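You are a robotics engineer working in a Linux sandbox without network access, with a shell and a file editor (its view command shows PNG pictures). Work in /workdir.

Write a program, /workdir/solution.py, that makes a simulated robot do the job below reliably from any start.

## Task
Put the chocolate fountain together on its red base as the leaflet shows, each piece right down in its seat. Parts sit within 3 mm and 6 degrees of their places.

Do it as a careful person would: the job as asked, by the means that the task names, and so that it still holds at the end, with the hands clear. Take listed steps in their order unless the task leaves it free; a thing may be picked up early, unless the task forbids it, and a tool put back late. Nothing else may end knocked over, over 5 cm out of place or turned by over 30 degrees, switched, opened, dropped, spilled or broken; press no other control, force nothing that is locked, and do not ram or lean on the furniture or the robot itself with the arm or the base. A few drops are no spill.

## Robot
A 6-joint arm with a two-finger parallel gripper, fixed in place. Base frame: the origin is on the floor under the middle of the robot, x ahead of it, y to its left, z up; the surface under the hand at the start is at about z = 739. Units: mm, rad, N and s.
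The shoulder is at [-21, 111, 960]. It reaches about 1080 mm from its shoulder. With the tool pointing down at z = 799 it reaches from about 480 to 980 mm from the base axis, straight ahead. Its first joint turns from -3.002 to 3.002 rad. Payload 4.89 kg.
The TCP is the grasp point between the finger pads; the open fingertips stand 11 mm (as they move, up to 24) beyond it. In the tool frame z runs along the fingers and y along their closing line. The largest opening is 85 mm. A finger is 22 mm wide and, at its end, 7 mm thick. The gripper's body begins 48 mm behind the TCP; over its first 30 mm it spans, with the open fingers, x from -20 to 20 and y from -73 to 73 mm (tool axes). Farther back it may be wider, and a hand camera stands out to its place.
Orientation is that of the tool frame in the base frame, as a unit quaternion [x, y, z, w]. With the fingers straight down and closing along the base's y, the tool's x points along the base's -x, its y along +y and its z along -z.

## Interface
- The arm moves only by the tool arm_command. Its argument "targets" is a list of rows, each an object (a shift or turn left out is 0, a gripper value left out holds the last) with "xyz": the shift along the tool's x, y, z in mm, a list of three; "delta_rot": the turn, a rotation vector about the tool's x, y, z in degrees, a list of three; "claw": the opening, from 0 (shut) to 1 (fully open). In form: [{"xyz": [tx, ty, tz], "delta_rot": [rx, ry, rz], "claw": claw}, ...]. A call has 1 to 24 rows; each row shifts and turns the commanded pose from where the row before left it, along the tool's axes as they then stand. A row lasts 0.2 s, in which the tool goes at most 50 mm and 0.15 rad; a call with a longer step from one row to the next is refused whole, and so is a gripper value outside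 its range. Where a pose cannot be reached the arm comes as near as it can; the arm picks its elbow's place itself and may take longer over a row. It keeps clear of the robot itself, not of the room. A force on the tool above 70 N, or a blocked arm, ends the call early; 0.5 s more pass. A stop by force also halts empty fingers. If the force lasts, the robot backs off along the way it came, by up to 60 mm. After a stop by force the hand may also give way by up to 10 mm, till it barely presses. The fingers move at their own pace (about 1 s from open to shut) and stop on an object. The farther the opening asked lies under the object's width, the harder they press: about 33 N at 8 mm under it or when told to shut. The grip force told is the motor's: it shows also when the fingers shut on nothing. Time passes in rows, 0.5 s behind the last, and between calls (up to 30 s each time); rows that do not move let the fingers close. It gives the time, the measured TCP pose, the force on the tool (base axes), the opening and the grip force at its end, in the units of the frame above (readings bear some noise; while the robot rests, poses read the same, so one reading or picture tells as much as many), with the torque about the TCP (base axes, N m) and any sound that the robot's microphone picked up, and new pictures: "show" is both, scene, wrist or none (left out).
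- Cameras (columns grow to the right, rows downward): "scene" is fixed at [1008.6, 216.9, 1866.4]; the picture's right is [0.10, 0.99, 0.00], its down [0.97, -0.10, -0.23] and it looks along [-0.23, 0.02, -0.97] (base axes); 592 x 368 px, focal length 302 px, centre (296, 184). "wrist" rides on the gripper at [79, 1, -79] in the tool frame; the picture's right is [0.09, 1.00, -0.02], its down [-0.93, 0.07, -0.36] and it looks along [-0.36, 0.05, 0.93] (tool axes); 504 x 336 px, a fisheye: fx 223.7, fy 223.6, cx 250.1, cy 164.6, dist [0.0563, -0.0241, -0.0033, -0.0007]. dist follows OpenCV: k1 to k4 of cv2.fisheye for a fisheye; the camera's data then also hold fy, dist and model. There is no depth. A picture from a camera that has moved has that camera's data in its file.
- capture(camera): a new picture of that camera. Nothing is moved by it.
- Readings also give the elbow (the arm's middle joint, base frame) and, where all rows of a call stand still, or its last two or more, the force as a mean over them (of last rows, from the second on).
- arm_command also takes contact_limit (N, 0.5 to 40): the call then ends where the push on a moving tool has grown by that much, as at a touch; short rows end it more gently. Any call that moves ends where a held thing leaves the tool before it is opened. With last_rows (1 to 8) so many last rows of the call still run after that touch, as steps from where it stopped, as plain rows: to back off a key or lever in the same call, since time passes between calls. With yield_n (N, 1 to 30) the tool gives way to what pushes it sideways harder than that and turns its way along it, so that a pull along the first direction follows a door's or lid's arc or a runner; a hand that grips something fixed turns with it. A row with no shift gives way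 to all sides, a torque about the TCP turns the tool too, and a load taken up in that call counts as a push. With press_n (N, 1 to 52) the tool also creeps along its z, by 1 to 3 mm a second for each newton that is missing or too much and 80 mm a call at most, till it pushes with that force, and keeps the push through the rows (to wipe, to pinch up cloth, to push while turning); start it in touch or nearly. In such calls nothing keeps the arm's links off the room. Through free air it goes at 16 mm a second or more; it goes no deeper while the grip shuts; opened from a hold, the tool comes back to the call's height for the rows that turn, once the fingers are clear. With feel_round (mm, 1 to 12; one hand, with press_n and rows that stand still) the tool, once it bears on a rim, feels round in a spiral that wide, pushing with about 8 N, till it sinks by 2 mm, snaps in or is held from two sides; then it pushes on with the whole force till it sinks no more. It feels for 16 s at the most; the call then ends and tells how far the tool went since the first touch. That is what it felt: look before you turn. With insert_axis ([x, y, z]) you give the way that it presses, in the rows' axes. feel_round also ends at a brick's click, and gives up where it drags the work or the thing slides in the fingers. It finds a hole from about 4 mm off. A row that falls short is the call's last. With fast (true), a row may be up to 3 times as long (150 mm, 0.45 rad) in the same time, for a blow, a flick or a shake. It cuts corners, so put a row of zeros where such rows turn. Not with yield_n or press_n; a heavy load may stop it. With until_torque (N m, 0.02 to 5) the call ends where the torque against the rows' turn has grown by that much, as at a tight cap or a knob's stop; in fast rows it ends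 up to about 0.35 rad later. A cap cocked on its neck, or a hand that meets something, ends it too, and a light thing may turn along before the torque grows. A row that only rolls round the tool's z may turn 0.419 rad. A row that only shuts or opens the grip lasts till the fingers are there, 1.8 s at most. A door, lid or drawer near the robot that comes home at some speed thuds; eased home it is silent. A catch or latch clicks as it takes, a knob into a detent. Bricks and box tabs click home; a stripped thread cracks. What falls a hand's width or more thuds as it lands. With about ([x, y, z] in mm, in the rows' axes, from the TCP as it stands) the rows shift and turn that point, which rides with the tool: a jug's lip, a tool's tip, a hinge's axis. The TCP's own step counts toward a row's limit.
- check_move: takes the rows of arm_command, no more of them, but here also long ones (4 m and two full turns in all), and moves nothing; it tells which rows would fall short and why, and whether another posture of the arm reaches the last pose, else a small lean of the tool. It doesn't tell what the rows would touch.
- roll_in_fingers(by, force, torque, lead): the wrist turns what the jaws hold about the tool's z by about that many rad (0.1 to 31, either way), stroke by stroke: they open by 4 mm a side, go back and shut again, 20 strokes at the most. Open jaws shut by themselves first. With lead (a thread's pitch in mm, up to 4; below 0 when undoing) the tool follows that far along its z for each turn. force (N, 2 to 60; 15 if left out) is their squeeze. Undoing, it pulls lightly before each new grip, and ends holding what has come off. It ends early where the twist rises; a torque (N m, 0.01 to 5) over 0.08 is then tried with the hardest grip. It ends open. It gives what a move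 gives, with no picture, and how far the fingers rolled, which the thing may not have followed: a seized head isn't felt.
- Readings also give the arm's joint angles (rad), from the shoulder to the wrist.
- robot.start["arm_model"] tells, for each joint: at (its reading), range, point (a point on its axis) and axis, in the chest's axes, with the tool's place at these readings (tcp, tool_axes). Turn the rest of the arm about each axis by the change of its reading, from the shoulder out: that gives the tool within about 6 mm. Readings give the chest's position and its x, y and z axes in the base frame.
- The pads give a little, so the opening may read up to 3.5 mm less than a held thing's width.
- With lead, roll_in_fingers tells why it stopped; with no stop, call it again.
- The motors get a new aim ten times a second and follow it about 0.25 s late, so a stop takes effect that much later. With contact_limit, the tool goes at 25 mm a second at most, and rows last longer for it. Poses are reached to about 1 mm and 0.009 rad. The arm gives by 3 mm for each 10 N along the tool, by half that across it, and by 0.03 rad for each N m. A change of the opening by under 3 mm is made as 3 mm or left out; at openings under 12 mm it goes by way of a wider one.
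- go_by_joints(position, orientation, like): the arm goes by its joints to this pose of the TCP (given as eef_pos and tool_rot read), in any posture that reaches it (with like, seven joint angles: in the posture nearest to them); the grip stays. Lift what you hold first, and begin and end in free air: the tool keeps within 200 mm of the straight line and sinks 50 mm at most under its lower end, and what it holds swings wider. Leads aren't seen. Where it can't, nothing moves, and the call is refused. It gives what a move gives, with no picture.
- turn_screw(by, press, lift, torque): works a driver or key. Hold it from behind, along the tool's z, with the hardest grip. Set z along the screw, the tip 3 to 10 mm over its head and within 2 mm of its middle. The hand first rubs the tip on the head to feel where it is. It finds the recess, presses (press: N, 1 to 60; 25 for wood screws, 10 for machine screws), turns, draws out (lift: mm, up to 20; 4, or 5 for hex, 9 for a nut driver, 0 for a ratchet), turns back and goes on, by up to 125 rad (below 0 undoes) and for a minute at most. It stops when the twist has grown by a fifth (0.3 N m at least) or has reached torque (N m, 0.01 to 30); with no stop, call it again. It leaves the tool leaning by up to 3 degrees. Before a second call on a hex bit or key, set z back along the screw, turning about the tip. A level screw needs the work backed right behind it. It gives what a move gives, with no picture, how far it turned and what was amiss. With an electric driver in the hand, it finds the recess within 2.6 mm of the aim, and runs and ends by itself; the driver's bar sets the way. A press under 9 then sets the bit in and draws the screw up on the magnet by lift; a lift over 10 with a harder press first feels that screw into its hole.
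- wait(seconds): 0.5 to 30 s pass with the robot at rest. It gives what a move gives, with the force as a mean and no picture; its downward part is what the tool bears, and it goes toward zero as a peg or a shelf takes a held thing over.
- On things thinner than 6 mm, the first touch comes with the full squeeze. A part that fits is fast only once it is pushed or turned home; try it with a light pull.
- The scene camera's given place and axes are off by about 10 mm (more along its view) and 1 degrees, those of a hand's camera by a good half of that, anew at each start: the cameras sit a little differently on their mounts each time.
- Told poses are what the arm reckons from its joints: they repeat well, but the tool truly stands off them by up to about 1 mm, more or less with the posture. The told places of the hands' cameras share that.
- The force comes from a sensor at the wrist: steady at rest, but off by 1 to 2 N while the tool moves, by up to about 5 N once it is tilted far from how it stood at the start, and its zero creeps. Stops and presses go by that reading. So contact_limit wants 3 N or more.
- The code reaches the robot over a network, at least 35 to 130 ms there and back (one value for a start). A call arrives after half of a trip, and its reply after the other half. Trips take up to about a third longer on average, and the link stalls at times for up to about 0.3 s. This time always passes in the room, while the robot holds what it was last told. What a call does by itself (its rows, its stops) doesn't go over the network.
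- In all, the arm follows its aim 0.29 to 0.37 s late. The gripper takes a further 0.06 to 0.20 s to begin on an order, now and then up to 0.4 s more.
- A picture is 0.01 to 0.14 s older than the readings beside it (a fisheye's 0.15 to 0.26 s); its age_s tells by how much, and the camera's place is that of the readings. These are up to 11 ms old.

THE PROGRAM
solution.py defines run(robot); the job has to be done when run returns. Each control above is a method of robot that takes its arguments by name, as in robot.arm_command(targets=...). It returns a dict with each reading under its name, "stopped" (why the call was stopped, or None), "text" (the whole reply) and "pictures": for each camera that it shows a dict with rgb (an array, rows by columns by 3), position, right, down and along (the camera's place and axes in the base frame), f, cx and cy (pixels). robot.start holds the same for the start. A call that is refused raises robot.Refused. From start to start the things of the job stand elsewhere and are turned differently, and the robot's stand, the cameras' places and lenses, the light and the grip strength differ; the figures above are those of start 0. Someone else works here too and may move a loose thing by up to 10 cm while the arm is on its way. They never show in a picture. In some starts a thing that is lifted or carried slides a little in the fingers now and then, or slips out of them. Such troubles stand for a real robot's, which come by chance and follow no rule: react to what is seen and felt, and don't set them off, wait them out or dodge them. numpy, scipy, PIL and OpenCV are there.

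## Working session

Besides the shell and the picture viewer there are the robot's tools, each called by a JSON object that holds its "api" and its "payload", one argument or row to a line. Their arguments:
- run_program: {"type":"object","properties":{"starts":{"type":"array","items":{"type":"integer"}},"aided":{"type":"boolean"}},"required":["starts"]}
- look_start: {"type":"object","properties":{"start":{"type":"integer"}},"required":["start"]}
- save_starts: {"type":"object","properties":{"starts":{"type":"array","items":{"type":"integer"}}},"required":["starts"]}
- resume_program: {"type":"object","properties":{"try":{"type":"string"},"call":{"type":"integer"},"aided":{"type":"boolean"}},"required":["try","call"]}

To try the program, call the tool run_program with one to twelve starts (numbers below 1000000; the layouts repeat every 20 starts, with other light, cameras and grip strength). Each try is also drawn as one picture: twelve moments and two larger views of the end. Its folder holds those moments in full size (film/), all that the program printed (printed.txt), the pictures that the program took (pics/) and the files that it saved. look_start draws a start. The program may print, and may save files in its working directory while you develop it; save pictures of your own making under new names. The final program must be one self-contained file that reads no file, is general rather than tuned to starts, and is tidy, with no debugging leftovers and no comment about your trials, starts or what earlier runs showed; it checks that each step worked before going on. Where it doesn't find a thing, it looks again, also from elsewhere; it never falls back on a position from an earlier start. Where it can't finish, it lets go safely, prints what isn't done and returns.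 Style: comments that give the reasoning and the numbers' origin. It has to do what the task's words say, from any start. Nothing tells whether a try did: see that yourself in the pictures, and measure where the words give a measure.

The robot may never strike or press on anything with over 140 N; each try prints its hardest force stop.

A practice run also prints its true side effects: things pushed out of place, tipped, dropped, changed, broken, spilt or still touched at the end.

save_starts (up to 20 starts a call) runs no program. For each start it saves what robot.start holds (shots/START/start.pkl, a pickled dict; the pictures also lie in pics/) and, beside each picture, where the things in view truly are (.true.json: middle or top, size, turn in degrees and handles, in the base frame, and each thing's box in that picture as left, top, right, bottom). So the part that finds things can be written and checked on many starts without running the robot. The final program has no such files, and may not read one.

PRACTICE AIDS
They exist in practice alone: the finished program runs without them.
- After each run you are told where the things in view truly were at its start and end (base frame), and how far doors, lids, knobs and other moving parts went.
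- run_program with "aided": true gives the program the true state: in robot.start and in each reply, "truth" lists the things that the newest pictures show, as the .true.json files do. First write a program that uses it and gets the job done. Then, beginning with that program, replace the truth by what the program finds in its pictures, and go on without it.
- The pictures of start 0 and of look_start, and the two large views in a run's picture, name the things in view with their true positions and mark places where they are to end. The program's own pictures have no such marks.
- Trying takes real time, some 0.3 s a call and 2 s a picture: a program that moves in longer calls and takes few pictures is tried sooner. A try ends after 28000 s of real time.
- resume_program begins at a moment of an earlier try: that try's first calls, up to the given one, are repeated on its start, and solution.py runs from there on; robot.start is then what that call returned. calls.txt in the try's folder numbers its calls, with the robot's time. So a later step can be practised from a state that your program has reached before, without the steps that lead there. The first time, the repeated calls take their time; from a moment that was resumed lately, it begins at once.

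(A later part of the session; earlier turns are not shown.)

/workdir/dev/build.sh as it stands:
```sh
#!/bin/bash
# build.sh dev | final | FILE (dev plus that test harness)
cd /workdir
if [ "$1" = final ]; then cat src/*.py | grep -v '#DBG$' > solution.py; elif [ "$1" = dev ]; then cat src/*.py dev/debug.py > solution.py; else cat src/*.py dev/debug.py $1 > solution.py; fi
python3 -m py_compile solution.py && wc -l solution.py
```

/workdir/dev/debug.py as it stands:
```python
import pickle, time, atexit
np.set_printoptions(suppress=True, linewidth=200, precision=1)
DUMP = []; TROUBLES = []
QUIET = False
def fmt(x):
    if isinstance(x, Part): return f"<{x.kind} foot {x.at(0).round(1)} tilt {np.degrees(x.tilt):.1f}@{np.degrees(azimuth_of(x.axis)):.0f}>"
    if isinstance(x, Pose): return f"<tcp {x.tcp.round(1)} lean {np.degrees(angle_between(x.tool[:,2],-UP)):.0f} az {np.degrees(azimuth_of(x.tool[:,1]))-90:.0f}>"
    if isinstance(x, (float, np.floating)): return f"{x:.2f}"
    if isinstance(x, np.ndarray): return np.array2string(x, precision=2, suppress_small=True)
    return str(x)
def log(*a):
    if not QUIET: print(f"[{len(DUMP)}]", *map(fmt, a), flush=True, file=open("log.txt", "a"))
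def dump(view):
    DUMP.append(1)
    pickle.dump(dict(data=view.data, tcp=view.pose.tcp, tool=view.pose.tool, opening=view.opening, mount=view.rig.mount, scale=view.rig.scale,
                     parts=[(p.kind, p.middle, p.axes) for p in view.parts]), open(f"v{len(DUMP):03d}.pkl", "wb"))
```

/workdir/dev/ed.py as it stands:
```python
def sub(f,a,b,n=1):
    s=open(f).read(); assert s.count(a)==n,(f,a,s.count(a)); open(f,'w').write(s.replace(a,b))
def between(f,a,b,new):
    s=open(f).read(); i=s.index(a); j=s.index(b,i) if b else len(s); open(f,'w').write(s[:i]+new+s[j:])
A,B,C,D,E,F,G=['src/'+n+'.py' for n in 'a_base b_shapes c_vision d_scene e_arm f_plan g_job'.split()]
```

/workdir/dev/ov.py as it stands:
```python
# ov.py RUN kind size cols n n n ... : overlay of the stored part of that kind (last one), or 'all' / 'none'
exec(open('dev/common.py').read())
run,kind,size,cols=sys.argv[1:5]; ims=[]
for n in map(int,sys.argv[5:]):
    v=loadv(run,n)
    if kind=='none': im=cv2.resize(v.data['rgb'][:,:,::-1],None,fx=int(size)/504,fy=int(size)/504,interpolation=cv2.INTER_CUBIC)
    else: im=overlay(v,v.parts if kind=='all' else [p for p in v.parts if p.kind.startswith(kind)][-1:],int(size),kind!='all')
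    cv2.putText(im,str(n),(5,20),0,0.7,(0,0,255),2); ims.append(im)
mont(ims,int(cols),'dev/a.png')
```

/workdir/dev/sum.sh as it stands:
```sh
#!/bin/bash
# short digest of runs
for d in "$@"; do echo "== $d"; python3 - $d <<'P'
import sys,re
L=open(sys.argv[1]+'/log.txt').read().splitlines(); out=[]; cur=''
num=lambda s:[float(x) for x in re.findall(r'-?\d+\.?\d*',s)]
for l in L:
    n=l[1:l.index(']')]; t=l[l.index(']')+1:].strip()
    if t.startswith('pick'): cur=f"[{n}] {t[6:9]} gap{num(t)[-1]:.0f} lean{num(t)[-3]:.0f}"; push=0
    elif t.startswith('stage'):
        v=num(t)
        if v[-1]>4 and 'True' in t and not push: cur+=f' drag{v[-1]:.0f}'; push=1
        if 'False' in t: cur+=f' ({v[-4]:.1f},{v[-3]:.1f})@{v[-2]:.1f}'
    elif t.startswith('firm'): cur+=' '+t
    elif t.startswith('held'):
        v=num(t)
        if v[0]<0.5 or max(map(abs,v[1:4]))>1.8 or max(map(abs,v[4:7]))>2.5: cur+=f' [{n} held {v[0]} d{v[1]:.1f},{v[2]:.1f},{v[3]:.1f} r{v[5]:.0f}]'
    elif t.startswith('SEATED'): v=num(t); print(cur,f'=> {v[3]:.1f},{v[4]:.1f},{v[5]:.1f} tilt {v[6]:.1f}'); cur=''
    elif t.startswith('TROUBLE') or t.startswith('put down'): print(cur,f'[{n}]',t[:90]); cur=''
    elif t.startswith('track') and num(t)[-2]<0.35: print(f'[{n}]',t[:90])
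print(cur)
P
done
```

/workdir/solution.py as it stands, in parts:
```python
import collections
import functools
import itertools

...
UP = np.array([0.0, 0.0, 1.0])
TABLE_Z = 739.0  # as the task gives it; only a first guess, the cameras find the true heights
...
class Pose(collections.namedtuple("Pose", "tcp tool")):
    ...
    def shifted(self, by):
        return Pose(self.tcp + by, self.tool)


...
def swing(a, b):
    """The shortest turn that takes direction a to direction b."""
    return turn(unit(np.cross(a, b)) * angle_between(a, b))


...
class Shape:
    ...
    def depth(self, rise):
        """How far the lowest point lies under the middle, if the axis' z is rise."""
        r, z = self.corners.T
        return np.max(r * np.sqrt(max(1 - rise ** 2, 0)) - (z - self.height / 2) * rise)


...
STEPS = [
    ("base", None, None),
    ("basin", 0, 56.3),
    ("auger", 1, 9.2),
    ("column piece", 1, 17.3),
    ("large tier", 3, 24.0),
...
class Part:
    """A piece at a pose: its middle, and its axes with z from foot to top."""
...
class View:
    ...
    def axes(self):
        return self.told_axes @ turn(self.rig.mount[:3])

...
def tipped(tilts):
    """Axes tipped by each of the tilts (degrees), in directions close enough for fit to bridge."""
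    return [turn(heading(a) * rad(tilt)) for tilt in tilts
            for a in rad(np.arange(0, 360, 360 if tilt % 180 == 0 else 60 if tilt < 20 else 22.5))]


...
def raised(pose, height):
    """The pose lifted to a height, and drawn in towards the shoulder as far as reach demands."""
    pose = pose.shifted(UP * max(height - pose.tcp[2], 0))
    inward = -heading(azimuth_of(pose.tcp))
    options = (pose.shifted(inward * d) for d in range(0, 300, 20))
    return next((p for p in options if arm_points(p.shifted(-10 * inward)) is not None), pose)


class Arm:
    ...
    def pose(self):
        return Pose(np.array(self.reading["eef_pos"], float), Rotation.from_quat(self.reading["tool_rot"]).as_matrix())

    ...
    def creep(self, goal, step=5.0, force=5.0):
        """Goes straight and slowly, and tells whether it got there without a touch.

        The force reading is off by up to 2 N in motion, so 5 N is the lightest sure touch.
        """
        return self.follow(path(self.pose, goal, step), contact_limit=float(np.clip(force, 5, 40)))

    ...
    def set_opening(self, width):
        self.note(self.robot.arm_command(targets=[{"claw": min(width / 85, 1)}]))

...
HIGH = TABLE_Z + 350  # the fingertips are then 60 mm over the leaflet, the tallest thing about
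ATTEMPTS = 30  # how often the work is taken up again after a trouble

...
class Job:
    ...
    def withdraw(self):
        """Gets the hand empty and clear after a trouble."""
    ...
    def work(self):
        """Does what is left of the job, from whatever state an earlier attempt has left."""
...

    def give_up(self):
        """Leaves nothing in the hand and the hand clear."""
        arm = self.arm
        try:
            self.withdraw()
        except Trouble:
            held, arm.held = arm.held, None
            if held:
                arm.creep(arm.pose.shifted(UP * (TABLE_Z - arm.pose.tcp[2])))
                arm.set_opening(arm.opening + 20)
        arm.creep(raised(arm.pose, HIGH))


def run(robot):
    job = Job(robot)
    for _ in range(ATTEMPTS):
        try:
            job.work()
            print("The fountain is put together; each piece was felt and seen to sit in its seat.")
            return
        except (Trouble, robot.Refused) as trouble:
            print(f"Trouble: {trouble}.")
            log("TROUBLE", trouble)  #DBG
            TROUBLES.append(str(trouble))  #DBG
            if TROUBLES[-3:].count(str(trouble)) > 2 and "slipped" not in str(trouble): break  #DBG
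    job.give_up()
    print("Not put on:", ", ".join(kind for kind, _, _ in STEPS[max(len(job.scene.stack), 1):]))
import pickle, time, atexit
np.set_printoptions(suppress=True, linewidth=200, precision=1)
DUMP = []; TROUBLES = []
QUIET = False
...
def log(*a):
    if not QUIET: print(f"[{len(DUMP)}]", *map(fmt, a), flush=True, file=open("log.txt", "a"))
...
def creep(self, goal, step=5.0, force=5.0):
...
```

{"api": "run_program", "payload": {
  "starts": [106,107,108,109,110,112]
}}

```text
start 106: the program ran to its end; ended at 987 s after 633 calls; force stops 0; side effects: none; picture: runs/026_start106/film.png
truly, at the start (base frame, mm): fountain motor base middle [820.0, 104.0, 785.0], turned -16.0 degrees; fountain basin middle [670.0, -253.0, 764.0], turned -93.0 degrees; fountain auger middle [619.0, 25.0, 827.0], turned 80.0 degrees; column piece middle [763.0, -113.0, 765.0], turned -59.0 degrees; large fountain tier middle [665.0, 307.0, 763.0], turned 78.0 degrees; column piece middle [880.0, 411.0, 765.0], turned -115.0 degrees; medium fountain tier middle [872.0, 287.0, 763.0], turned 78.0 degrees; column piece middle [916.0, -223.0, 754.0], turned -58.0 degrees; small fountain tier middle [623.0, -99.0, 763.0], turned 145.0 degrees; fountain crown middle [866.0, -130.0, 749.0], turned -19.0 degrees; chocolate fountain leaflet middle [476.0, 384.0, 866.0], turned 90.0 degrees
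truly, at the end (base frame, mm): fountain motor base middle [820.0, 104.0, 785.0], turned -16.0 degrees; fountain basin middle [819.0, 103.0, 820.0], turned -108.0 degrees; large fountain tier middle [819.0, 103.0, 860.0], turned -7.0 degrees; medium fountain tier middle [820.0, 104.0, 911.0], turned 96.0 degrees; column piece middle [820.0, 103.0, 940.0], turned -58.0 degrees; small fountain tier middle [819.0, 103.0, 962.0], turned 167.0 degrees; fountain crown middle [819.0, 103.0, 985.0], turned -44.0 degrees; teal parts board middle [731.0, 31.0, 746.0], turned 86.0 degrees; chocolate fountain leaflet middle [476.0, 384.0, 866.0], turned 90.0 degrees
Trouble: it slipped (injected).
Trouble: it slipped (injected).
Trouble: it slipped (injected).
Trouble: it slipped (injected).
The fountain is put together; each piece was felt and seen to sit in its seat.

start 107: the program ran to its end; ended at 909 s after 609 calls; force stops 0; side effects: none; picture: runs/026_start107/film.png
truly, at the start (base frame, mm): fountain motor base middle [743.0, 106.0, 798.0], turned 104.0 degrees; fountain basin middle [621.0, -266.0, 776.0], turned -151.0 degrees; fountain auger middle [551.0, 64.0, 842.0], turned 90.0 degrees; column piece middle [776.0, -113.0, 778.0], turned -40.0 degrees; large fountain tier middle [568.0, 343.0, 775.0], turned 76.0 degrees; column piece middle [843.0, 414.0, 766.0], turned 160.0 degrees; medium fountain tier middle [828.0, 291.0, 770.0], turned -141.0 degrees; column piece middle [806.0, -257.0, 767.0], turned 3.0 degrees; small fountain tier middle [574.0, -83.0, 775.0], turned 150.0 degrees; fountain crown middle [864.0, -178.0, 760.0], turned -118.0 degrees; teal parts board middle [653.0, 63.0, 758.0], turned 90.0 degrees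; chocolate fountain leaflet middle [386.0, 409.0, 877.0], turned 89.0 degrees
truly, at the end (base frame, mm): fountain motor base middle [743.0, 106.0, 798.0], turned 104.0 degrees; fountain basin middle [743.0, 106.0, 834.0], turned -98.0 degrees; large fountain tier middle [743.0, 106.0, 876.0], turned -9.0 degrees; medium fountain tier middle [743.0, 106.0, 929.0], turned -125.0 degrees; column piece middle [743.0, 107.0, 960.0], turned 45.0 degrees; small fountain tier middle [743.0, 107.0, 982.0], turned -70.0 degrees; fountain crown middle [744.0, 107.0, 1007.0], turned -82.0 degrees; teal parts board middle [653.0, 63.0, 758.0], turned 90.0 degrees; chocolate fountain leaflet middle [386.0, 409.0, 877.0], turned 89.0 degrees
Trouble: it slipped (injected).
Trouble: it slipped (injected).
Trouble: it slipped (injected).
Trouble: it slipped (injected).
The fountain is put together; each piece was felt and seen to sit in its seat.

start 108: the program ran to its end; ended at 1127 s after 753 calls; force stops 0; side effects: none; picture: runs/026_start108/film.png
truly, at the start (base frame, mm): fountain motor base middle [716.0, 134.0, 786.0], turned -150.0 degrees; fountain basin middle [616.0, -223.0, 764.0], turned 134.0 degrees; fountain auger middle [574.0, 61.0, 831.0], turned -154.0 degrees; column piece middle [691.0, -43.0, 766.0], turned -40.0 degrees; large fountain tier middle [612.0, 438.0, 763.0], turned -41.0 degrees; column piece middle [898.0, 480.0, 751.0], turned -91.0 degrees; medium fountain tier middle [758.0, 356.0, 763.0], turned -169.0 degrees; column piece middle [840.0, -174.0, 754.0], turned 81.0 degrees; small fountain tier middle [588.0, -59.0, 763.0], turned 3.0 degrees; fountain crown middle [775.0, -71.0, 760.0], turned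 75.0 degrees; chocolate fountain leaflet middle [402.0, 396.0, 865.0], turned 84.0 degrees; teal parts board middle [662.0, 73.0, 745.0], turned 88.0 degrees
truly, at the end (base frame, mm): fountain motor base middle [716.0, 133.0, 786.0], turned -150.0 degrees; fountain basin middle [716.0, 133.0, 823.0], turned -179.0 degrees; fountain auger middle [715.0, 134.0, 900.0], turned -135.0 degrees; large fountain tier middle [715.0, 133.0, 866.0], turned -118.0 degrees; medium fountain tier middle [715.0, 133.0, 920.0], turned -154.0 degrees; column piece middle [715.0, 134.0, 951.0], turned 56.0 degrees; small fountain tier middle [716.0, 134.0, 974.0], turned 80.0 degrees; fountain crown middle [715.0, 134.0, 999.0], turned 136.0 degrees; teal parts board middle [662.0, 73.0, 745.0], turned 88.0 degrees; chocolate fountain leaflet middle [402.0, 396.0, 865.0], turned 84.0 degrees; teal t-shirt middle [387.0, -129.0, 765.0], its own corners (two of the hem, then the upper outer ends) [[361.0, -118.0, 765.0], [381.0, -163.0, 733.0], [414.0, -68.0, 733.0], [433.0, -242.0, 733.0]], the middle of its top edge [435.0, -152.0, 733.0], 18% lying open
Trouble: it slipped (injected).
Trouble: it slipped (injected).
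Trouble: it slipped (injected).
Trouble: it slipped (injected).
Trouble: it slipped (injected).
The fountain is put together; each piece was felt and seen to sit in its seat.

start 109: the program ran to its end; ended at 1016 s after 686 calls; force stops 0; side effects: none; picture: runs/026_start109/film.png
truly, at the start (base frame, mm): fountain motor base middle [659.0, 294.0, 799.0], turned 83.0 degrees; fountain basin middle [671.0, -99.0, 777.0], turned 138.0 degrees; fountain auger middle [518.0, 248.0, 843.0], turned 97.0 degrees; column piece middle [692.0, 135.0, 779.0], turned 9.0 degrees; large fountain tier middle [464.0, 577.0, 776.0], turned 123.0 degrees; column piece middle [644.0, 644.0, 779.0], turned -26.0 degrees; medium fountain tier middle [742.0, 512.0, 771.0], turned 179.0 degrees; column piece middle [831.0, 51.0, 767.0], turned -27.0 degrees; small fountain tier middle [591.0, 39.0, 776.0], turned -19.0 degrees; fountain crown middle [849.0, -41.0, 762.0], turned -151.0 degrees; teal t-shirt middle [408.0, 5.0, 779.0], its own corners (two of the hem, then the upper outer ends) [[379.0, 10.0, 780.0], [411.0, -29.0, 747.0], [418.0, 71.0, 747.0], [481.0, -92.0, 747.0]], the middle of its top edge [460.0, -5.0, 748.0], 18% lying open; teal parts board middle [622.0, 255.0, 759.0], turned 104.0 degrees
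truly, at the end (base frame, mm): fountain motor base middle [659.0, 294.0, 799.0], turned 83.0 degrees; fountain basin middle [659.0, 294.0, 835.0], turned -153.0 degrees; large fountain tier middle [658.0, 294.0, 877.0], turned 46.0 degrees; medium fountain tier middle [658.0, 293.0, 929.0], turned -133.0 degrees; column piece middle [658.0, 293.0, 959.0], turned 23.0 degrees; small fountain tier middle [658.0, 293.0, 982.0], turned -43.0 degrees; fountain crown middle [658.0, 293.0, 1006.0], turned -66.0 degrees; teal parts board middle [622.0, 255.0, 759.0], turned 104.0 degrees; teal t-shirt middle [408.0, 5.0, 779.0], its own corners (two of the hem, then the upper outer ends) [[379.0, 10.0, 780.0], [411.0, -29.0, 747.0], [418.0, 71.0, 747.0], [481.0, -92.0, 747.0]], the middle of its top edge [460.0, -5.0, 748.0], 18% lying open; chocolate fountain leaflet middle [268.0, 559.0, 879.0], turned 101.0 degrees
Trouble: it slipped (injected).
Trouble: it slipped (injected).
Trouble: it slipped (injected).
Trouble: it slipped (injected).
Trouble: it slipped (injected).
The fountain is put together; each piece was felt and seen to sit in its seat.

start 110: the program ran to its end; ended at 1058 s after 678 calls; force stops 0; side effects: none; picture: runs/026_start110/film.png
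truly, at the start (base frame, mm): fountain motor base middle [683.0, 160.0, 800.0], turned -62.0 degrees; fountain basin middle [674.0, -166.0, 778.0], turned -131.0 degrees; fountain auger middle [556.0, 145.0, 843.0], turned -77.0 degrees; column piece middle [795.0, 23.0, 780.0], turned -106.0 degrees; large fountain tier middle [556.0, 437.0, 777.0], turned -153.0 degrees; column piece middle [643.0, 533.0, 780.0], turned -89.0 degrees; medium fountain tier middle [730.0, 386.0, 777.0], turned 69.0 degrees; column piece middle [870.0, -25.0, 769.0], turned -11.0 degrees; small fountain tier middle [668.0, -25.0, 777.0], turned -96.0 degrees; fountain crown middle [863.0, -136.0, 763.0], turned 48.0 degrees; teal t-shirt middle [415.0, -101.0, 781.0], its own corners (two of the hem, then the upper outer ends) [[387.0, -94.0, 781.0], [414.0, -136.0, 749.0], [432.0, -38.0, 749.0], [477.0, -207.0, 749.0]], the middle of its top edge [466.0, -117.0, 749.0], 18% lying open; teal parts board middle [665.0, 137.0, 761.0], turned 97.0 degrees
truly, at the end (base frame, mm): fountain motor base middle [683.0, 160.0, 800.0], turned -62.0 degrees; fountain basin middle [684.0, 160.0, 835.0], turned -68.0 degrees; large fountain tier middle [683.0, 160.0, 876.0], turned 118.0 degrees; medium fountain tier middle [683.0, 160.0, 928.0], turned 85.0 degrees; column piece middle [683.0, 160.0, 958.0], turned 2.0 degrees; small fountain tier middle [683.0, 160.0, 980.0], turned 171.0 degrees; fountain crown middle [683.0, 160.0, 1004.0], turned 158.0 degrees; teal parts board middle [665.0, 137.0, 761.0], turned 97.0 degrees; chocolate fountain leaflet middle [359.0, 473.0, 880.0], turned 98.0 degrees; teal t-shirt middle [415.0, -101.0, 781.0], its own corners (two of the hem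, then the upper outer ends) [[387.0, -94.0, 781.0], [414.0, -136.0, 749.0], [432.0, -38.0, 749.0], [477.0, -207.0, 749.0]], the middle of its top edge [466.0, -117.0, 749.0], 18% lying open
Trouble: it slipped (injected).
Trouble: it slipped (injected).
Trouble: it slipped (injected).
Trouble: it slipped (injected).
Trouble: it slipped (injected).
The fountain is put together; each piece was felt and seen to sit in its seat.

start 112: the program ran to its end; ended at 1153 s after 791 calls; force stops 0; side effects: none; picture: runs/026_start112/film.png
truly, at the start (base frame, mm): fountain motor base middle [636.0, 428.0, 803.0], turned 56.0 degrees; fountain basin middle [631.0, 37.0, 780.0], turned -142.0 degrees; fountain auger middle [509.0, 334.0, 847.0], turned -86.0 degrees; column piece middle [688.0, 258.0, 782.0], turned -73.0 degrees; large fountain tier middle [502.0, 575.0, 779.0], turned -163.0 degrees; column piece middle [633.0, 819.0, 782.0], turned 132.0 degrees; medium fountain tier middle [655.0, 655.0, 779.0], turned -11.0 degrees; column piece middle [749.0, 127.0, 782.0], turned 31.0 degrees; small fountain tier middle [616.0, 210.0, 779.0], turned -151.0 degrees; fountain crown middle [853.0, 49.0, 764.0], turned 21.0 degrees; chocolate fountain leaflet middle [252.0, 635.0, 881.0], turned 102.0 degrees
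truly, at the end (base frame, mm): fountain motor base middle [636.0, 428.0, 803.0], turned 56.0 degrees; fountain basin middle [637.0, 428.0, 839.0], turned -97.0 degrees; large fountain tier middle [637.0, 428.0, 882.0], turned -74.0 degrees; medium fountain tier middle [636.0, 427.0, 936.0], turned 35.0 degrees; column piece middle [636.0, 427.0, 967.0], turned 70.0 degrees; small fountain tier middle [636.0, 428.0, 991.0], turned 164.0 degrees; fountain crown middle [636.0, 428.0, 1016.0], turned 137.0 degrees; teal parts board middle [603.0, 373.0, 761.0], turned 103.0 degrees; chocolate fountain leaflet middle [252.0, 635.0, 881.0], turned 102.0 degrees; teal t-shirt middle [394.0, 72.0, 781.0], its own corners (two of the hem, then the upper outer ends) [[366.0, 75.0, 781.0], [398.0, 37.0, 749.0], [402.0, 137.0, 749.0], [470.0, -24.0, 749.0]], the middle of its top edge [447.0, 63.0, 749.0], 18% lying open
Trouble: it slipped (injected).
Trouble: it slipped (injected).
Trouble: it slipped (injected).
Trouble: it slipped (injected).
Trouble: it slipped (injected).
Trouble: it slipped (injected).
Trouble: it slipped (injected).
The fountain is put together; each piece was felt and seen to sit in its seat.
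```

```bash
cd /workdir; cp -r src dev/src_v6; dev/sum.sh runs/026* | grep -v "injected" | cut -c1-220; grep -h -A12 INJECT runs/026*/log.txt | grep -E "INJECT" | cut -c1-100 | head -40
```

```text
== runs/026_start106
[12] bas gap43 lean25 (-0.2,-0.1)@1.3 => -0.2,0.1,1.2 tilt 0.1
[24] aug gap45 lean42 (-0.7,0.5)@-0.3 => -1.2,0.0,-0.5 tilt 1.2
[51] col gap25 lean42 drag17 (-0.2,-0.2)@-0.5 => 0.3,-0.0,-0.5 tilt 0.5
[61] lar gap33 lean42 (0.4,0.4)@6.2 firm -2.00 [72 held 0.56 d-0.9,0.2,-2.2 r1] => -0.5,0.0,0.3 tilt 0.2
[90] col gap23 lean40 drag11 (-0.1,-0.2)@0.0 => -0.2,-0.1,-0.1 tilt 1.3
[126] med gap13 lean43 (-0.1,0.0)@0.4 => -0.3,0.4,0.5 tilt 0.2
[149] col gap22 lean44 drag6 (-0.1,-0.3)@-0.1 => 0.5,0.1,0.1 tilt 2.0
[159] sma gap31 lean41 (-0.3,0.2)@1.4 => -0.3,0.3,1.4 tilt 0.3
[171] cro gap45 lean36 (0.1,-0.1)@-0.4 => -0.0,0.5,-0.2 tilt 0.8

== runs/026_start107
[12] bas gap35 lean26 (0.4,0.4)@1.4 => -0.7,-0.0,1.2 tilt 0.1
[24] aug gap46 lean42 (-0.7,0.5)@-1.0 => -1.7,0.2,-0.9 tilt 1.2
[51] col gap23 lean43 drag11 (0.3,0.2)@-0.7 => 0.7,0.8,-0.7 tilt 0.3
[61] lar gap52 lean42 (-0.1,-0.1)@0.7 => -0.1,-0.2,0.9 tilt 0.6
[90] col gap25 lean42 drag14 (0.0,0.0)@-0.6 => -0.4,-0.3,-0.5 tilt 0.9
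[100] med gap32 lean34 (-0.2,0.2)@0.6 => -0.2,0.5,0.6 tilt 0.4
[129] col gap22 lean43 drag6 (-0.2,0.2)@-0.3 => 0.7,0.1,-0.2 tilt 1.0
[154] sma gap13 lean42 (0.2,-0.3)@1.0 => -0.2,-0.5,0.8 tilt 0.5
[162] cro gap60 lean39 (0.9,-0.1)@0.2 => 0.4,-0.0,-0.0 tilt 0.6

== runs/026_start108
[12] bas gap60 lean25 (0.1,-0.2)@-0.1 => 0.0,-0.3,0.1 tilt 0.1
[24] col gap24 lean35 [29] put down <tcp [ 729.  -163.4  778.4] lean 37 az -30> <column piece foot [ 716.6 -155.6  76
[33] aug gap36 lean42 (-1.1,-0.1)@-0.4 => -1.7,0.2,0.5 tilt 0.2
[62] col gap25 lean40 drag12 (0.8,-0.3)@-0.1 => 1.2,-0.2,-0.8 tilt 0.4
[98] lar gap12 lean42 (0.1,0.4)@0.9 => 0.0,0.3,0.7 tilt 0.2
[121] col gap25 lean37 drag9 (-0.7,-0.6)@-0.1 => -0.4,0.1,-0.3 tilt 1.0
[157] med gap13 lean42 (0.0,0.1)@0.4 => -0.0,0.3,0.6 tilt 0.2
[180] col gap26 lean46 drag12 (0.0,-0.1)@-0.5 => -0.9,0.1,-0.4 tilt 0.8
[190] sma gap60 lean42 (0.1,0.2)@0.7 => 0.0,0.3,0.4 tilt 0.6
[204] cro gap32 lean40 (0.2,0.2)@-0.0 => 0.2,0.3,-0.1 tilt 0.7

== runs/026_start109
[12] bas gap40 lean25 (0.2,0.3)@0.4 => 0.1,0.2,0.5 tilt 0.1
[24] aug gap48 lean42 (-0.1,-0.1)@0.0 => -1.3,-0.4,-0.5 tilt 0.6
[51] col gap24 lean42 drag19 (-0.2,-0.0)@-0.5 => -0.9,0.1,-0.6 tilt 0.2
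[87] lar gap13 lean42 (0.5,0.2)@0.8 => 0.2,-0.2,0.5 tilt 0.2
[110] col gap24 lean48 drag10 (0.6,-0.5)@0.0 => -0.1,-0.7,-0.2 tilt 1.2
[120] med gap56 lean36 (-0.1,0.6)@0.6 => -0.3,0.3,0.6 tilt 0.1
[149] col gap24 lean45 drag13 (-0.2,0.6)@-0.4 => -0.5,0.2,-0.1 tilt 0.9
[159] sma gap30 lean42 (0.5,-0.2)@0.6 => 0.3,-0.6,0.5 tilt 0.3
[188] cro gap20 lean42 (-0.4,-0.7)@-0.2 => -0.4,-0.1,-0.4 tilt 0.4

== runs/026_start110
[12] bas gap37 lean25 [17 held 0.72 d5.9,-0.3,12.4 r0] (-0.6,-0.1)@0.3 => -0.2,0.2,0.3 tilt 0.0
[24] aug gap33 lean42 (-0.1,-0.3)@-0.6 => -0.9,-0.7,-1.4 tilt 1.5
[51] col gap22 lean42 drag7 (-0.2,-0.2)@-0.2 => -0.3,0.1,-0.3 tilt 0.6
[87] lar gap12 lean42 (0.5,0.4)@0.4 => 0.1,0.2,0.2 tilt 0.7
[110] col gap23 lean43 drag18 (0.4,0.1)@-0.2 => 0.1,-0.2,-0.2 tilt 0.2
[120] med gap30 lean42 (0.2,-0.0)@0.9 [131 held 0.48 d0.0,0.3,0.1 r-0] => 0.2,0.2,0.5 tilt 0.6
[149] col gap24 lean43 drag19 (-0.1,-0.2)@0.1 => -0.1,-0.4,-0.2 tilt 1.1
[174] sma gap13 lean43 (-0.3,0.1)@0.8 => 0.0,-0.0,0.8 tilt 0.8
[182] cro gap56 lean40 [188 held 0.65 d-0.5,2.0,-0.1 r-2] (0.5,-0.6)@0.1 => 0.3,-0.8,-0.1 tilt 0.3

== runs/026_start112
[12] bas gap60 lean25 (-0.7,-0.5)@0.1 => -0.2,-0.4,0.4 tilt 0.1
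[24] aug gap49 lean42 (0.7,0.4)@-0.5 => -1.8,-1.3,0.7 tilt 1.2
[53] col gap25 lean43 drag8 (0.3,0.4)@-0.4 => 0.1,0.0,-0.5 tilt 1.0
[89] lar gap11 lean43 (0.4,-0.3)@0.3 => 0.2,-0.4,0.6 tilt 0.2
[112] col gap22 lean40 drag9 (-0.6,-0.5)@-0.6 => -0.1,-0.5,-0.7 tilt 0.5
[148] med gap13 lean42 (-0.7,0.6)@0.8 => -0.8,-0.4,0.8 tilt 0.3
[171] col gap18 lean42 drag8 (-0.0,0.5)@0.2 => 0.0,0.0,0.0 tilt 0.8
[196] sma gap13 lean41 (0.2,0.1)@-0.1 => 0.1,0.3,0.2 tilt 0.3
[219] cro gap20 lean42 (0.1,0.0)@-0.0 => -0.3,-0.0,0.1 tilt 0.5

[42] INJECT 3 <column piece foot [820.6 103.7 975.5] tilt 0.3@62>
[81] INJECT 12 <column piece foot [820.4 102.2 984.9] tilt 0.1@169>
[106] INJECT 12 <medium tier foot [818.3 104.8 984. ] tilt 0.1@97>
[140] INJECT -30 <column piece foot [820.3 103.9 952.6] tilt 1.4@-163>
[42] INJECT -30 <column piece foot [742.  106.4 970.3] tilt 0.6@-177>
[81] INJECT 25 <column piece foot [ 744.3  107.  1018.7] tilt 0.2@-151>
[120] INJECT -30 <column piece foot [741.8 106.3 972. ] tilt 0.8@150>
[145] INJECT 3 <small tier foot [743.7 107.8 998.2] tilt 0.3@-117>
[53] INJECT 25 <column piece foot [ 718.1  131.6 1012.8] tilt 0.2@-124>
[78] INJECT 12 <large tier foot [717.6 130.2 999.9] tilt 0.5@-82>
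[112] INJECT 12 <column piece foot [ 720.   133.8 1000.2] tilt 0.2@127>
[137] INJECT -30 <medium tier foot [716.9 133.4 957.1] tilt 0.1@81>
[171] INJECT 3 <column piece foot [713.9 132.1 990.7] tilt 0.4@101>
[42] INJECT 12 <column piece foot [ 659.5  293.8 1007.1] tilt 0.5@-36>
[67] INJECT 12 <large tier foot [ 657.3  293.5 1008. ] tilt 0.2@179>
[101] INJECT 25 <column piece foot [ 657.7  293.3 1020. ] tilt 0.1@97>
[140] INJECT 12 <column piece foot [ 657.7  293.8 1006.4] tilt 0.1@128>
[179] INJECT 12 <crown foot [ 657.5  292.6 1014.4] tilt 0.3@90>
[42] INJECT -30 <column piece foot [684.2 160.3 965.1] tilt 0.3@-167>
[67] INJECT 12 <large tier foot [ 685.1  161.  1002.7] tilt 0.4@159>
[101] INJECT -30 <column piece foot [683.4 160.2 969.3] tilt 1.0@-175>
[140] INJECT 3 <column piece foot [683.7 160.8 993. ] tilt 0.4@96>
[165] INJECT 12 <small tier foot [ 683.4  160.4 1003.8] tilt 0.2@163>
[44] INJECT 25 <column piece foot [ 636.6  427.6 1029.9] tilt 0.2@42>
[69] INJECT 25 <large tier foot [ 639.4  431.3 1030.4] tilt 0.2@-164>
[103] INJECT 25 <column piece foot [ 639.9  429.7 1029.6] tilt 0.1@56>
[128] INJECT 12 <medium tier foot [ 636.3  430.4 1016.9] tilt 0.2@-126>
[162] INJECT -30 <column piece foot [636.8 429.  979.5] tilt 0.5@-174>
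[187] INJECT 12 <small tier foot [ 634.   427.8 1017.3] tilt 0.1@-79>
[210] INJECT 12 <crown foot [ 636.   427.8 1021.5] tilt 0.3@-171>
```

```bash
cd /workdir && awk -F'[][]' '($2>=36 && $2<=62)' runs/025_start100/log.txt | grep -v "stock\|cand" | cut -c1-180; python3 dev/ov.py runs/025_start100 none 400 3 40 41 42
```

```text
[36] pick <column piece foot [821.9 546.  749.8] tilt 3.1@72> <tcp [815.  545.1 787.9] lean 40 az 21> gap 36.64
[37]   seen <column piece foot [821.5 545.3 751.1] tilt 0.2@115> 0.87
[38]   seen <column piece foot [821.2 545.2 751.2] tilt 0.3@40> 0.88
[39]   seen <column piece foot [821.1 545.2 751.2] tilt 0.4@35> 0.82
[40]   held 0.75 d [-0.14 -0.08  0.03] rot [-0.01 -0.02  0.01] <column piece foot [821.1 545.2 751.5] tilt 0.5@13> w 35.10 F [0.95, 1.73, 1.94]
[41]   held 0.70 d [ 0.54 -0.1   0.  ] rot [ 0.01  0.07 -0.01] <column piece foot [821.5 545.  822.1] tilt 0.3@70> w 35.10 F [1.42, 1.36, 1.14]
[42]   held 0.80 d [-0.76  0.33  0.7 ] rot [-0.21 -4.9   0.2 ] <column piece foot [ 769.6  209.8 1019.3] tilt 4.5@-161> w 35.10 F [1.24, 1.67, 1.32]
[42]   fountain basin 0.51 [ 0.21 -0.35  0.  ]
[42]   seen <basin foot [769.4 209.  807.5] tilt 0.1@8> 0.53
[42] TROUBLE the column piece cannot be seated as it is held
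[42] put down <tcp [746.7 393.8 789.8] lean 37 az -60> <column piece foot [749.5 388.9 750.9] tilt 0.0@93>
[43]   held 0.68 d [-0.14  0.04 -0.04] rot [-0.03  0.05  0.02] <column piece foot [750.5 389.  822. ] tilt 0.3@-118> w 35.10 F [-0.19, -0.92, 0.97]
[43]   stopped: row 17: the force on the tool changed b <tcp [746.7 393.7 790.1] lean 38 az -60> short [ -0.04   0.09 -10.33] F [0.2, -0.9, 2.1]
[45]   released <column piece foot [749.7 388.6 751.4] tilt 0.2@136> -> 0.83 <column piece foot [749.3 389.1 751.6] tilt 0.3@-65>
[50]   fountain basin 0.61 [ 0.3  -0.19 -0.  ]
[54] pick <column piece foot [749.3 389.1 751.6] tilt 0.3@-65> <tcp [745.4 395.9 789.5] lean 42 az -61> gap 41.10
[55]   seen <column piece foot [749.  389.3 751.6] tilt 0.1@-109> 0.89
[56]   seen <column piece foot [749.  389.1 751.5] tilt 0.2@-32> 0.84
[57]   seen <column piece foot [748.9 389.2 751.5] tilt 0.3@-37> 0.82
[58]   held 0.79 d [0.08 0.59 0.  ] rot [-0.09 -0.01  0.08] <column piece foot [748.8 389.7 751.7] tilt 0.2@8> w 35.10 F [0.21, -0.94, 1.69]
[59]   held 0.68 d [-0.01  0.3   0.13] rot [-0.07 -0.05  0.06] <column piece foot [749.8 389.7 820.6] tilt 0.5@-139> w 35.10 F [-0.09, -0.96, 0.36]
[60]   held 0.81 d [-0.08 -0.19  0.23] rot [ 0.03 -0.1  -0.02] <column piece foot [ 770.1  209.9 1018.7] tilt 0.2@53> w 35.10 F [1.46, 1.76, 1.46]
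[60]   fountain basin 0.55 [ 0.11 -0.45  0.  ]
[60]   seen <basin foot [769.4 209.  807.5] tilt 0.1@7> 0.51
[60]  stage 174.42 nudge [0. 0. 0.] 25 arrived True off [  0.72  -0.44 174.72] push 0.40
[61]   held 0.81 d [-0.06  0.47  0.22] rot [-0.04 -0.1   0.03] <column piece foot [770.2 209.1 999.2] tilt 0.1@71> w 35.10 F [1.45, 1.1, 1.87]
[61]  stage 159.42 nudge [0. 0. 0.] 25 arrived True off [ -0.22  -0.14 159.19] push 0.30
[62]   held 0.81 d [-0.21 -0.13 -0.06] rot [ 0.02 -0.01 -0.02] <column piece foot [769.3 208.7 984.3] tilt 0.1@89> w 35.10 F [1.14, 1.26, 1.9]
[62]   stopped: row 6: the force on the tool changed by <tcp [ 762.   206.8 1010.8] lean 42 az 15> short [  0.32   0.1  -82.02] F [1.3, 1.1, 1.5]
[62]  stage 31.00 nudge [0. 0. 0.] 25 arrived False off [ -0.03  -0.18 148.15] push -0.10
```

View /workdir/dev/a.png

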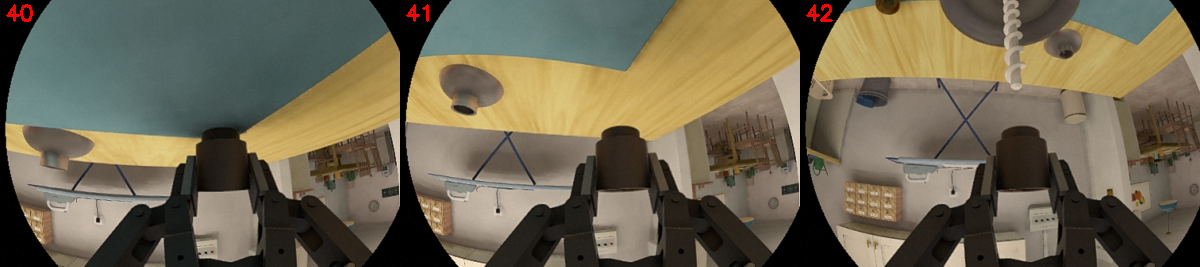

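```bash
cd /workdir && python3 - <<'P'
exec(open('dev/ed.py').read())
s=open(A).read()
open(A,'w').write('''"""Puts the chocolate fountain together on its red base, in the leaflet's order.

All pieces are solids of revolution, so their poses come from laying their outlines on the
edges in the hand camera's pictures.  The same fit calibrates that camera's mount and the
size of the set, which brings poses to under a millimetre; the sockets ask for that.

Each piece is checked on the way down to it, gripped across its hub with the hand leaning,
checked again in the fingers and over the fountain, and lowered until it is felt to bear on
its seat.  It counts once two pictures show it there with the fingers open.  Whatever goes
otherwise raises Trouble: the hand then gets itself empty and clear, looks over the table
anew, and takes the work up from what it finds.

Lengths are in mm, forces in N and angles in rad, unless degrees are named.
"""
'''+s)
sub(G,'ATTEMPTS = 30  # how often the work is taken up again after a trouble','ATTEMPTS = 10  # for each step; getting a fallen piece upright again may take several')
between(G,"    def give_up(self):",None,'''    def give_up(self):
        """Leaves nothing in the hand and the hand clear."""
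        arm = self.arm
        with contextlib.suppress(Trouble, self.robot.Refused):
            self.withdraw()
        with contextlib.suppress(Trouble, self.robot.Refused):
            if arm.held:  # there is no way to a free place, so it is set on whatever is under it
                arm.held = None
                arm.creep(arm.pose.shifted(UP * (TABLE_Z - arm.pose.tcp[2])))
                arm.set_opening(arm.opening + 20)
            arm.creep(raised(arm.pose, HIGH))


def run(robot):
    job, setbacks = Job(robot), collections.Counter()
    while setbacks[len(job.scene.stack)] < ATTEMPTS:
        try:
            job.work()
            print("The fountain is put together; each piece was felt and seen to sit in its seat.")
            return
        except (Trouble, robot.Refused) as trouble:
            print(f"Trouble: {trouble}.")
            setbacks[len(job.scene.stack)] += 1
            log("TROUBLE", trouble)  #DBG
            TROUBLES.append(str(trouble))  #DBG
            if TROUBLES[-3:].count(str(trouble)) > 2 and "slipped" not in str(trouble): break  #DBG
    job.give_up()
    left = [f"putting on the {kind}" for kind, _, _ in STEPS[max(len(job.scene.stack), 1):]]
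    print(f"Not done: {', '.join(left + ['the last check'])}.")
''')
sub(A,"import collections\n","import collections\nimport contextlib\n")
P
dev/build.sh final; awk 'length>120{print FILENAME": "FNR": "length": "$0}' solution.py; python3 -m pyflakes solution.py 2>&1 | head; python3 - <<'P'
import re,collections
s=open('/workdir/solution.py').read()
names=re.findall(r'def (\w+)|^([A-Z_, ]+) =',s,re.M)
for a,b in names:
    for n in ([a] if a else b.replace(' ','').split(',')):
        if len(re.findall(r'\b'+n+r'\b',s))<2: print('unused',n)
P
```

```text
1563 solution.py
solution.py: 704: 125:             return [[Part(kind, self.rig, middle, swing(UP, way) @ end @ spin) for end in tipped((0, 180)) for spin in spins]
solution.py: 715: 121:         return [[Part(kind, self.rig, spot + UP * shape.depth(axes[2, 2]), axes) for axes in postures] for spot in spots]
solution.py: 1214: 122: ALL_ROUND = ((70, 35, 90, 30), (100, 0, -20, 40), (0, 0, 20, -70), (0, 40, 100, 0), (-50, 35, 80, 0), (-100, 0, -20, -40))
python3.13: No module named pyflakes
```

```bash
cd /workdir && python3 - <<'P'
exec(open('dev/ed.py').read())
sub(D,"""            return [[Part(kind, self.rig, middle, swing(UP, way) @ end @ spin) for end in tipped((0, 180)) for spin in spins]
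                    for middle, way in itertools.islice(rods, count)]
""","""            postures = [end @ spin for end in tipped((0, 180)) for spin in spins]
            return [[Part(kind, self.rig, middle, swing(UP, way) @ axes) for axes in postures]
                    for middle, way in itertools.islice(rods, count)]
""")
sub(D,"""        return [[Part(kind, self.rig, spot + UP * shape.depth(axes[2, 2]), axes) for axes in postures] for spot in spots]
""","""        return [[Part(kind, self.rig, spot + UP * shape.depth(axes[2, 2]), axes) for axes in postures]
                for spot in spots]
""")
sub(G,"ALL_ROUND = ((70, 35, 90, 30), (100, 0, -20, 40), (0, 0, 20, -70), (0, 40, 100, 0), (-50, 35, 80, 0), (-100, 0, -20, -40))",
"ALL_ROUND = ((70, 35, 90, 30), (100, 0, -20, 40), (0, 0, 20, -70),\n             (0, 40, 100, 0), (-50, 35, 80, 0), (-100, 0, -20, -40))")
P
dev/build.sh final; grep -n -i -E "log\(|dump|pickle|open\(|start [0-9]|trial|run [0-9]|layout|debug|truth" solution.py; python3 - <<'P'
# undefined-name check
import symtable,builtins
src=open('/workdir/solution.py').read(); ns={}; exec(src,ns)
def walk(t):
    for s in t.get_symbols():
        if s.is_global() and s.is_referenced() and s.get_name() not in ns and not hasattr(builtins,s.get_name()): print('undefined',t.get_name(),s.get_name())
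        if t.get_type()=='function' and s.is_local() and s.is_assigned() and not s.is_referenced() and s.get_name()!='_' and not any(s.get_name() in [x.get_name() for x in c.get_symbols()] for c in t.get_children()): print('unused local',t.get_name(),s.get_name())
    for c in t.get_children(): walk(c)
walk(symtable.symtable(src,'s','exec'))
P
```

```text
1566 solution.py
302:    red, green, blue = np.moveaxis(np.log(smooth + 8), -1, 0)  # + 8 calms the noise in the dark
undefined top r
undefined top count
undefined top a
unused local outline inner
unused local find_fixtures shirt
unused local guesses postures
unused local guesses taken
unused local guesses middle
unused local guesses way
unused local search across
unused local search up
unused local search seat
unused local route height
unused local travel step
unused local seating foot
unused local choices kinds
unused local sweep radius
unused local sweep shift
unused local sweep side
unused local watch_held slides
unused local lower light
```

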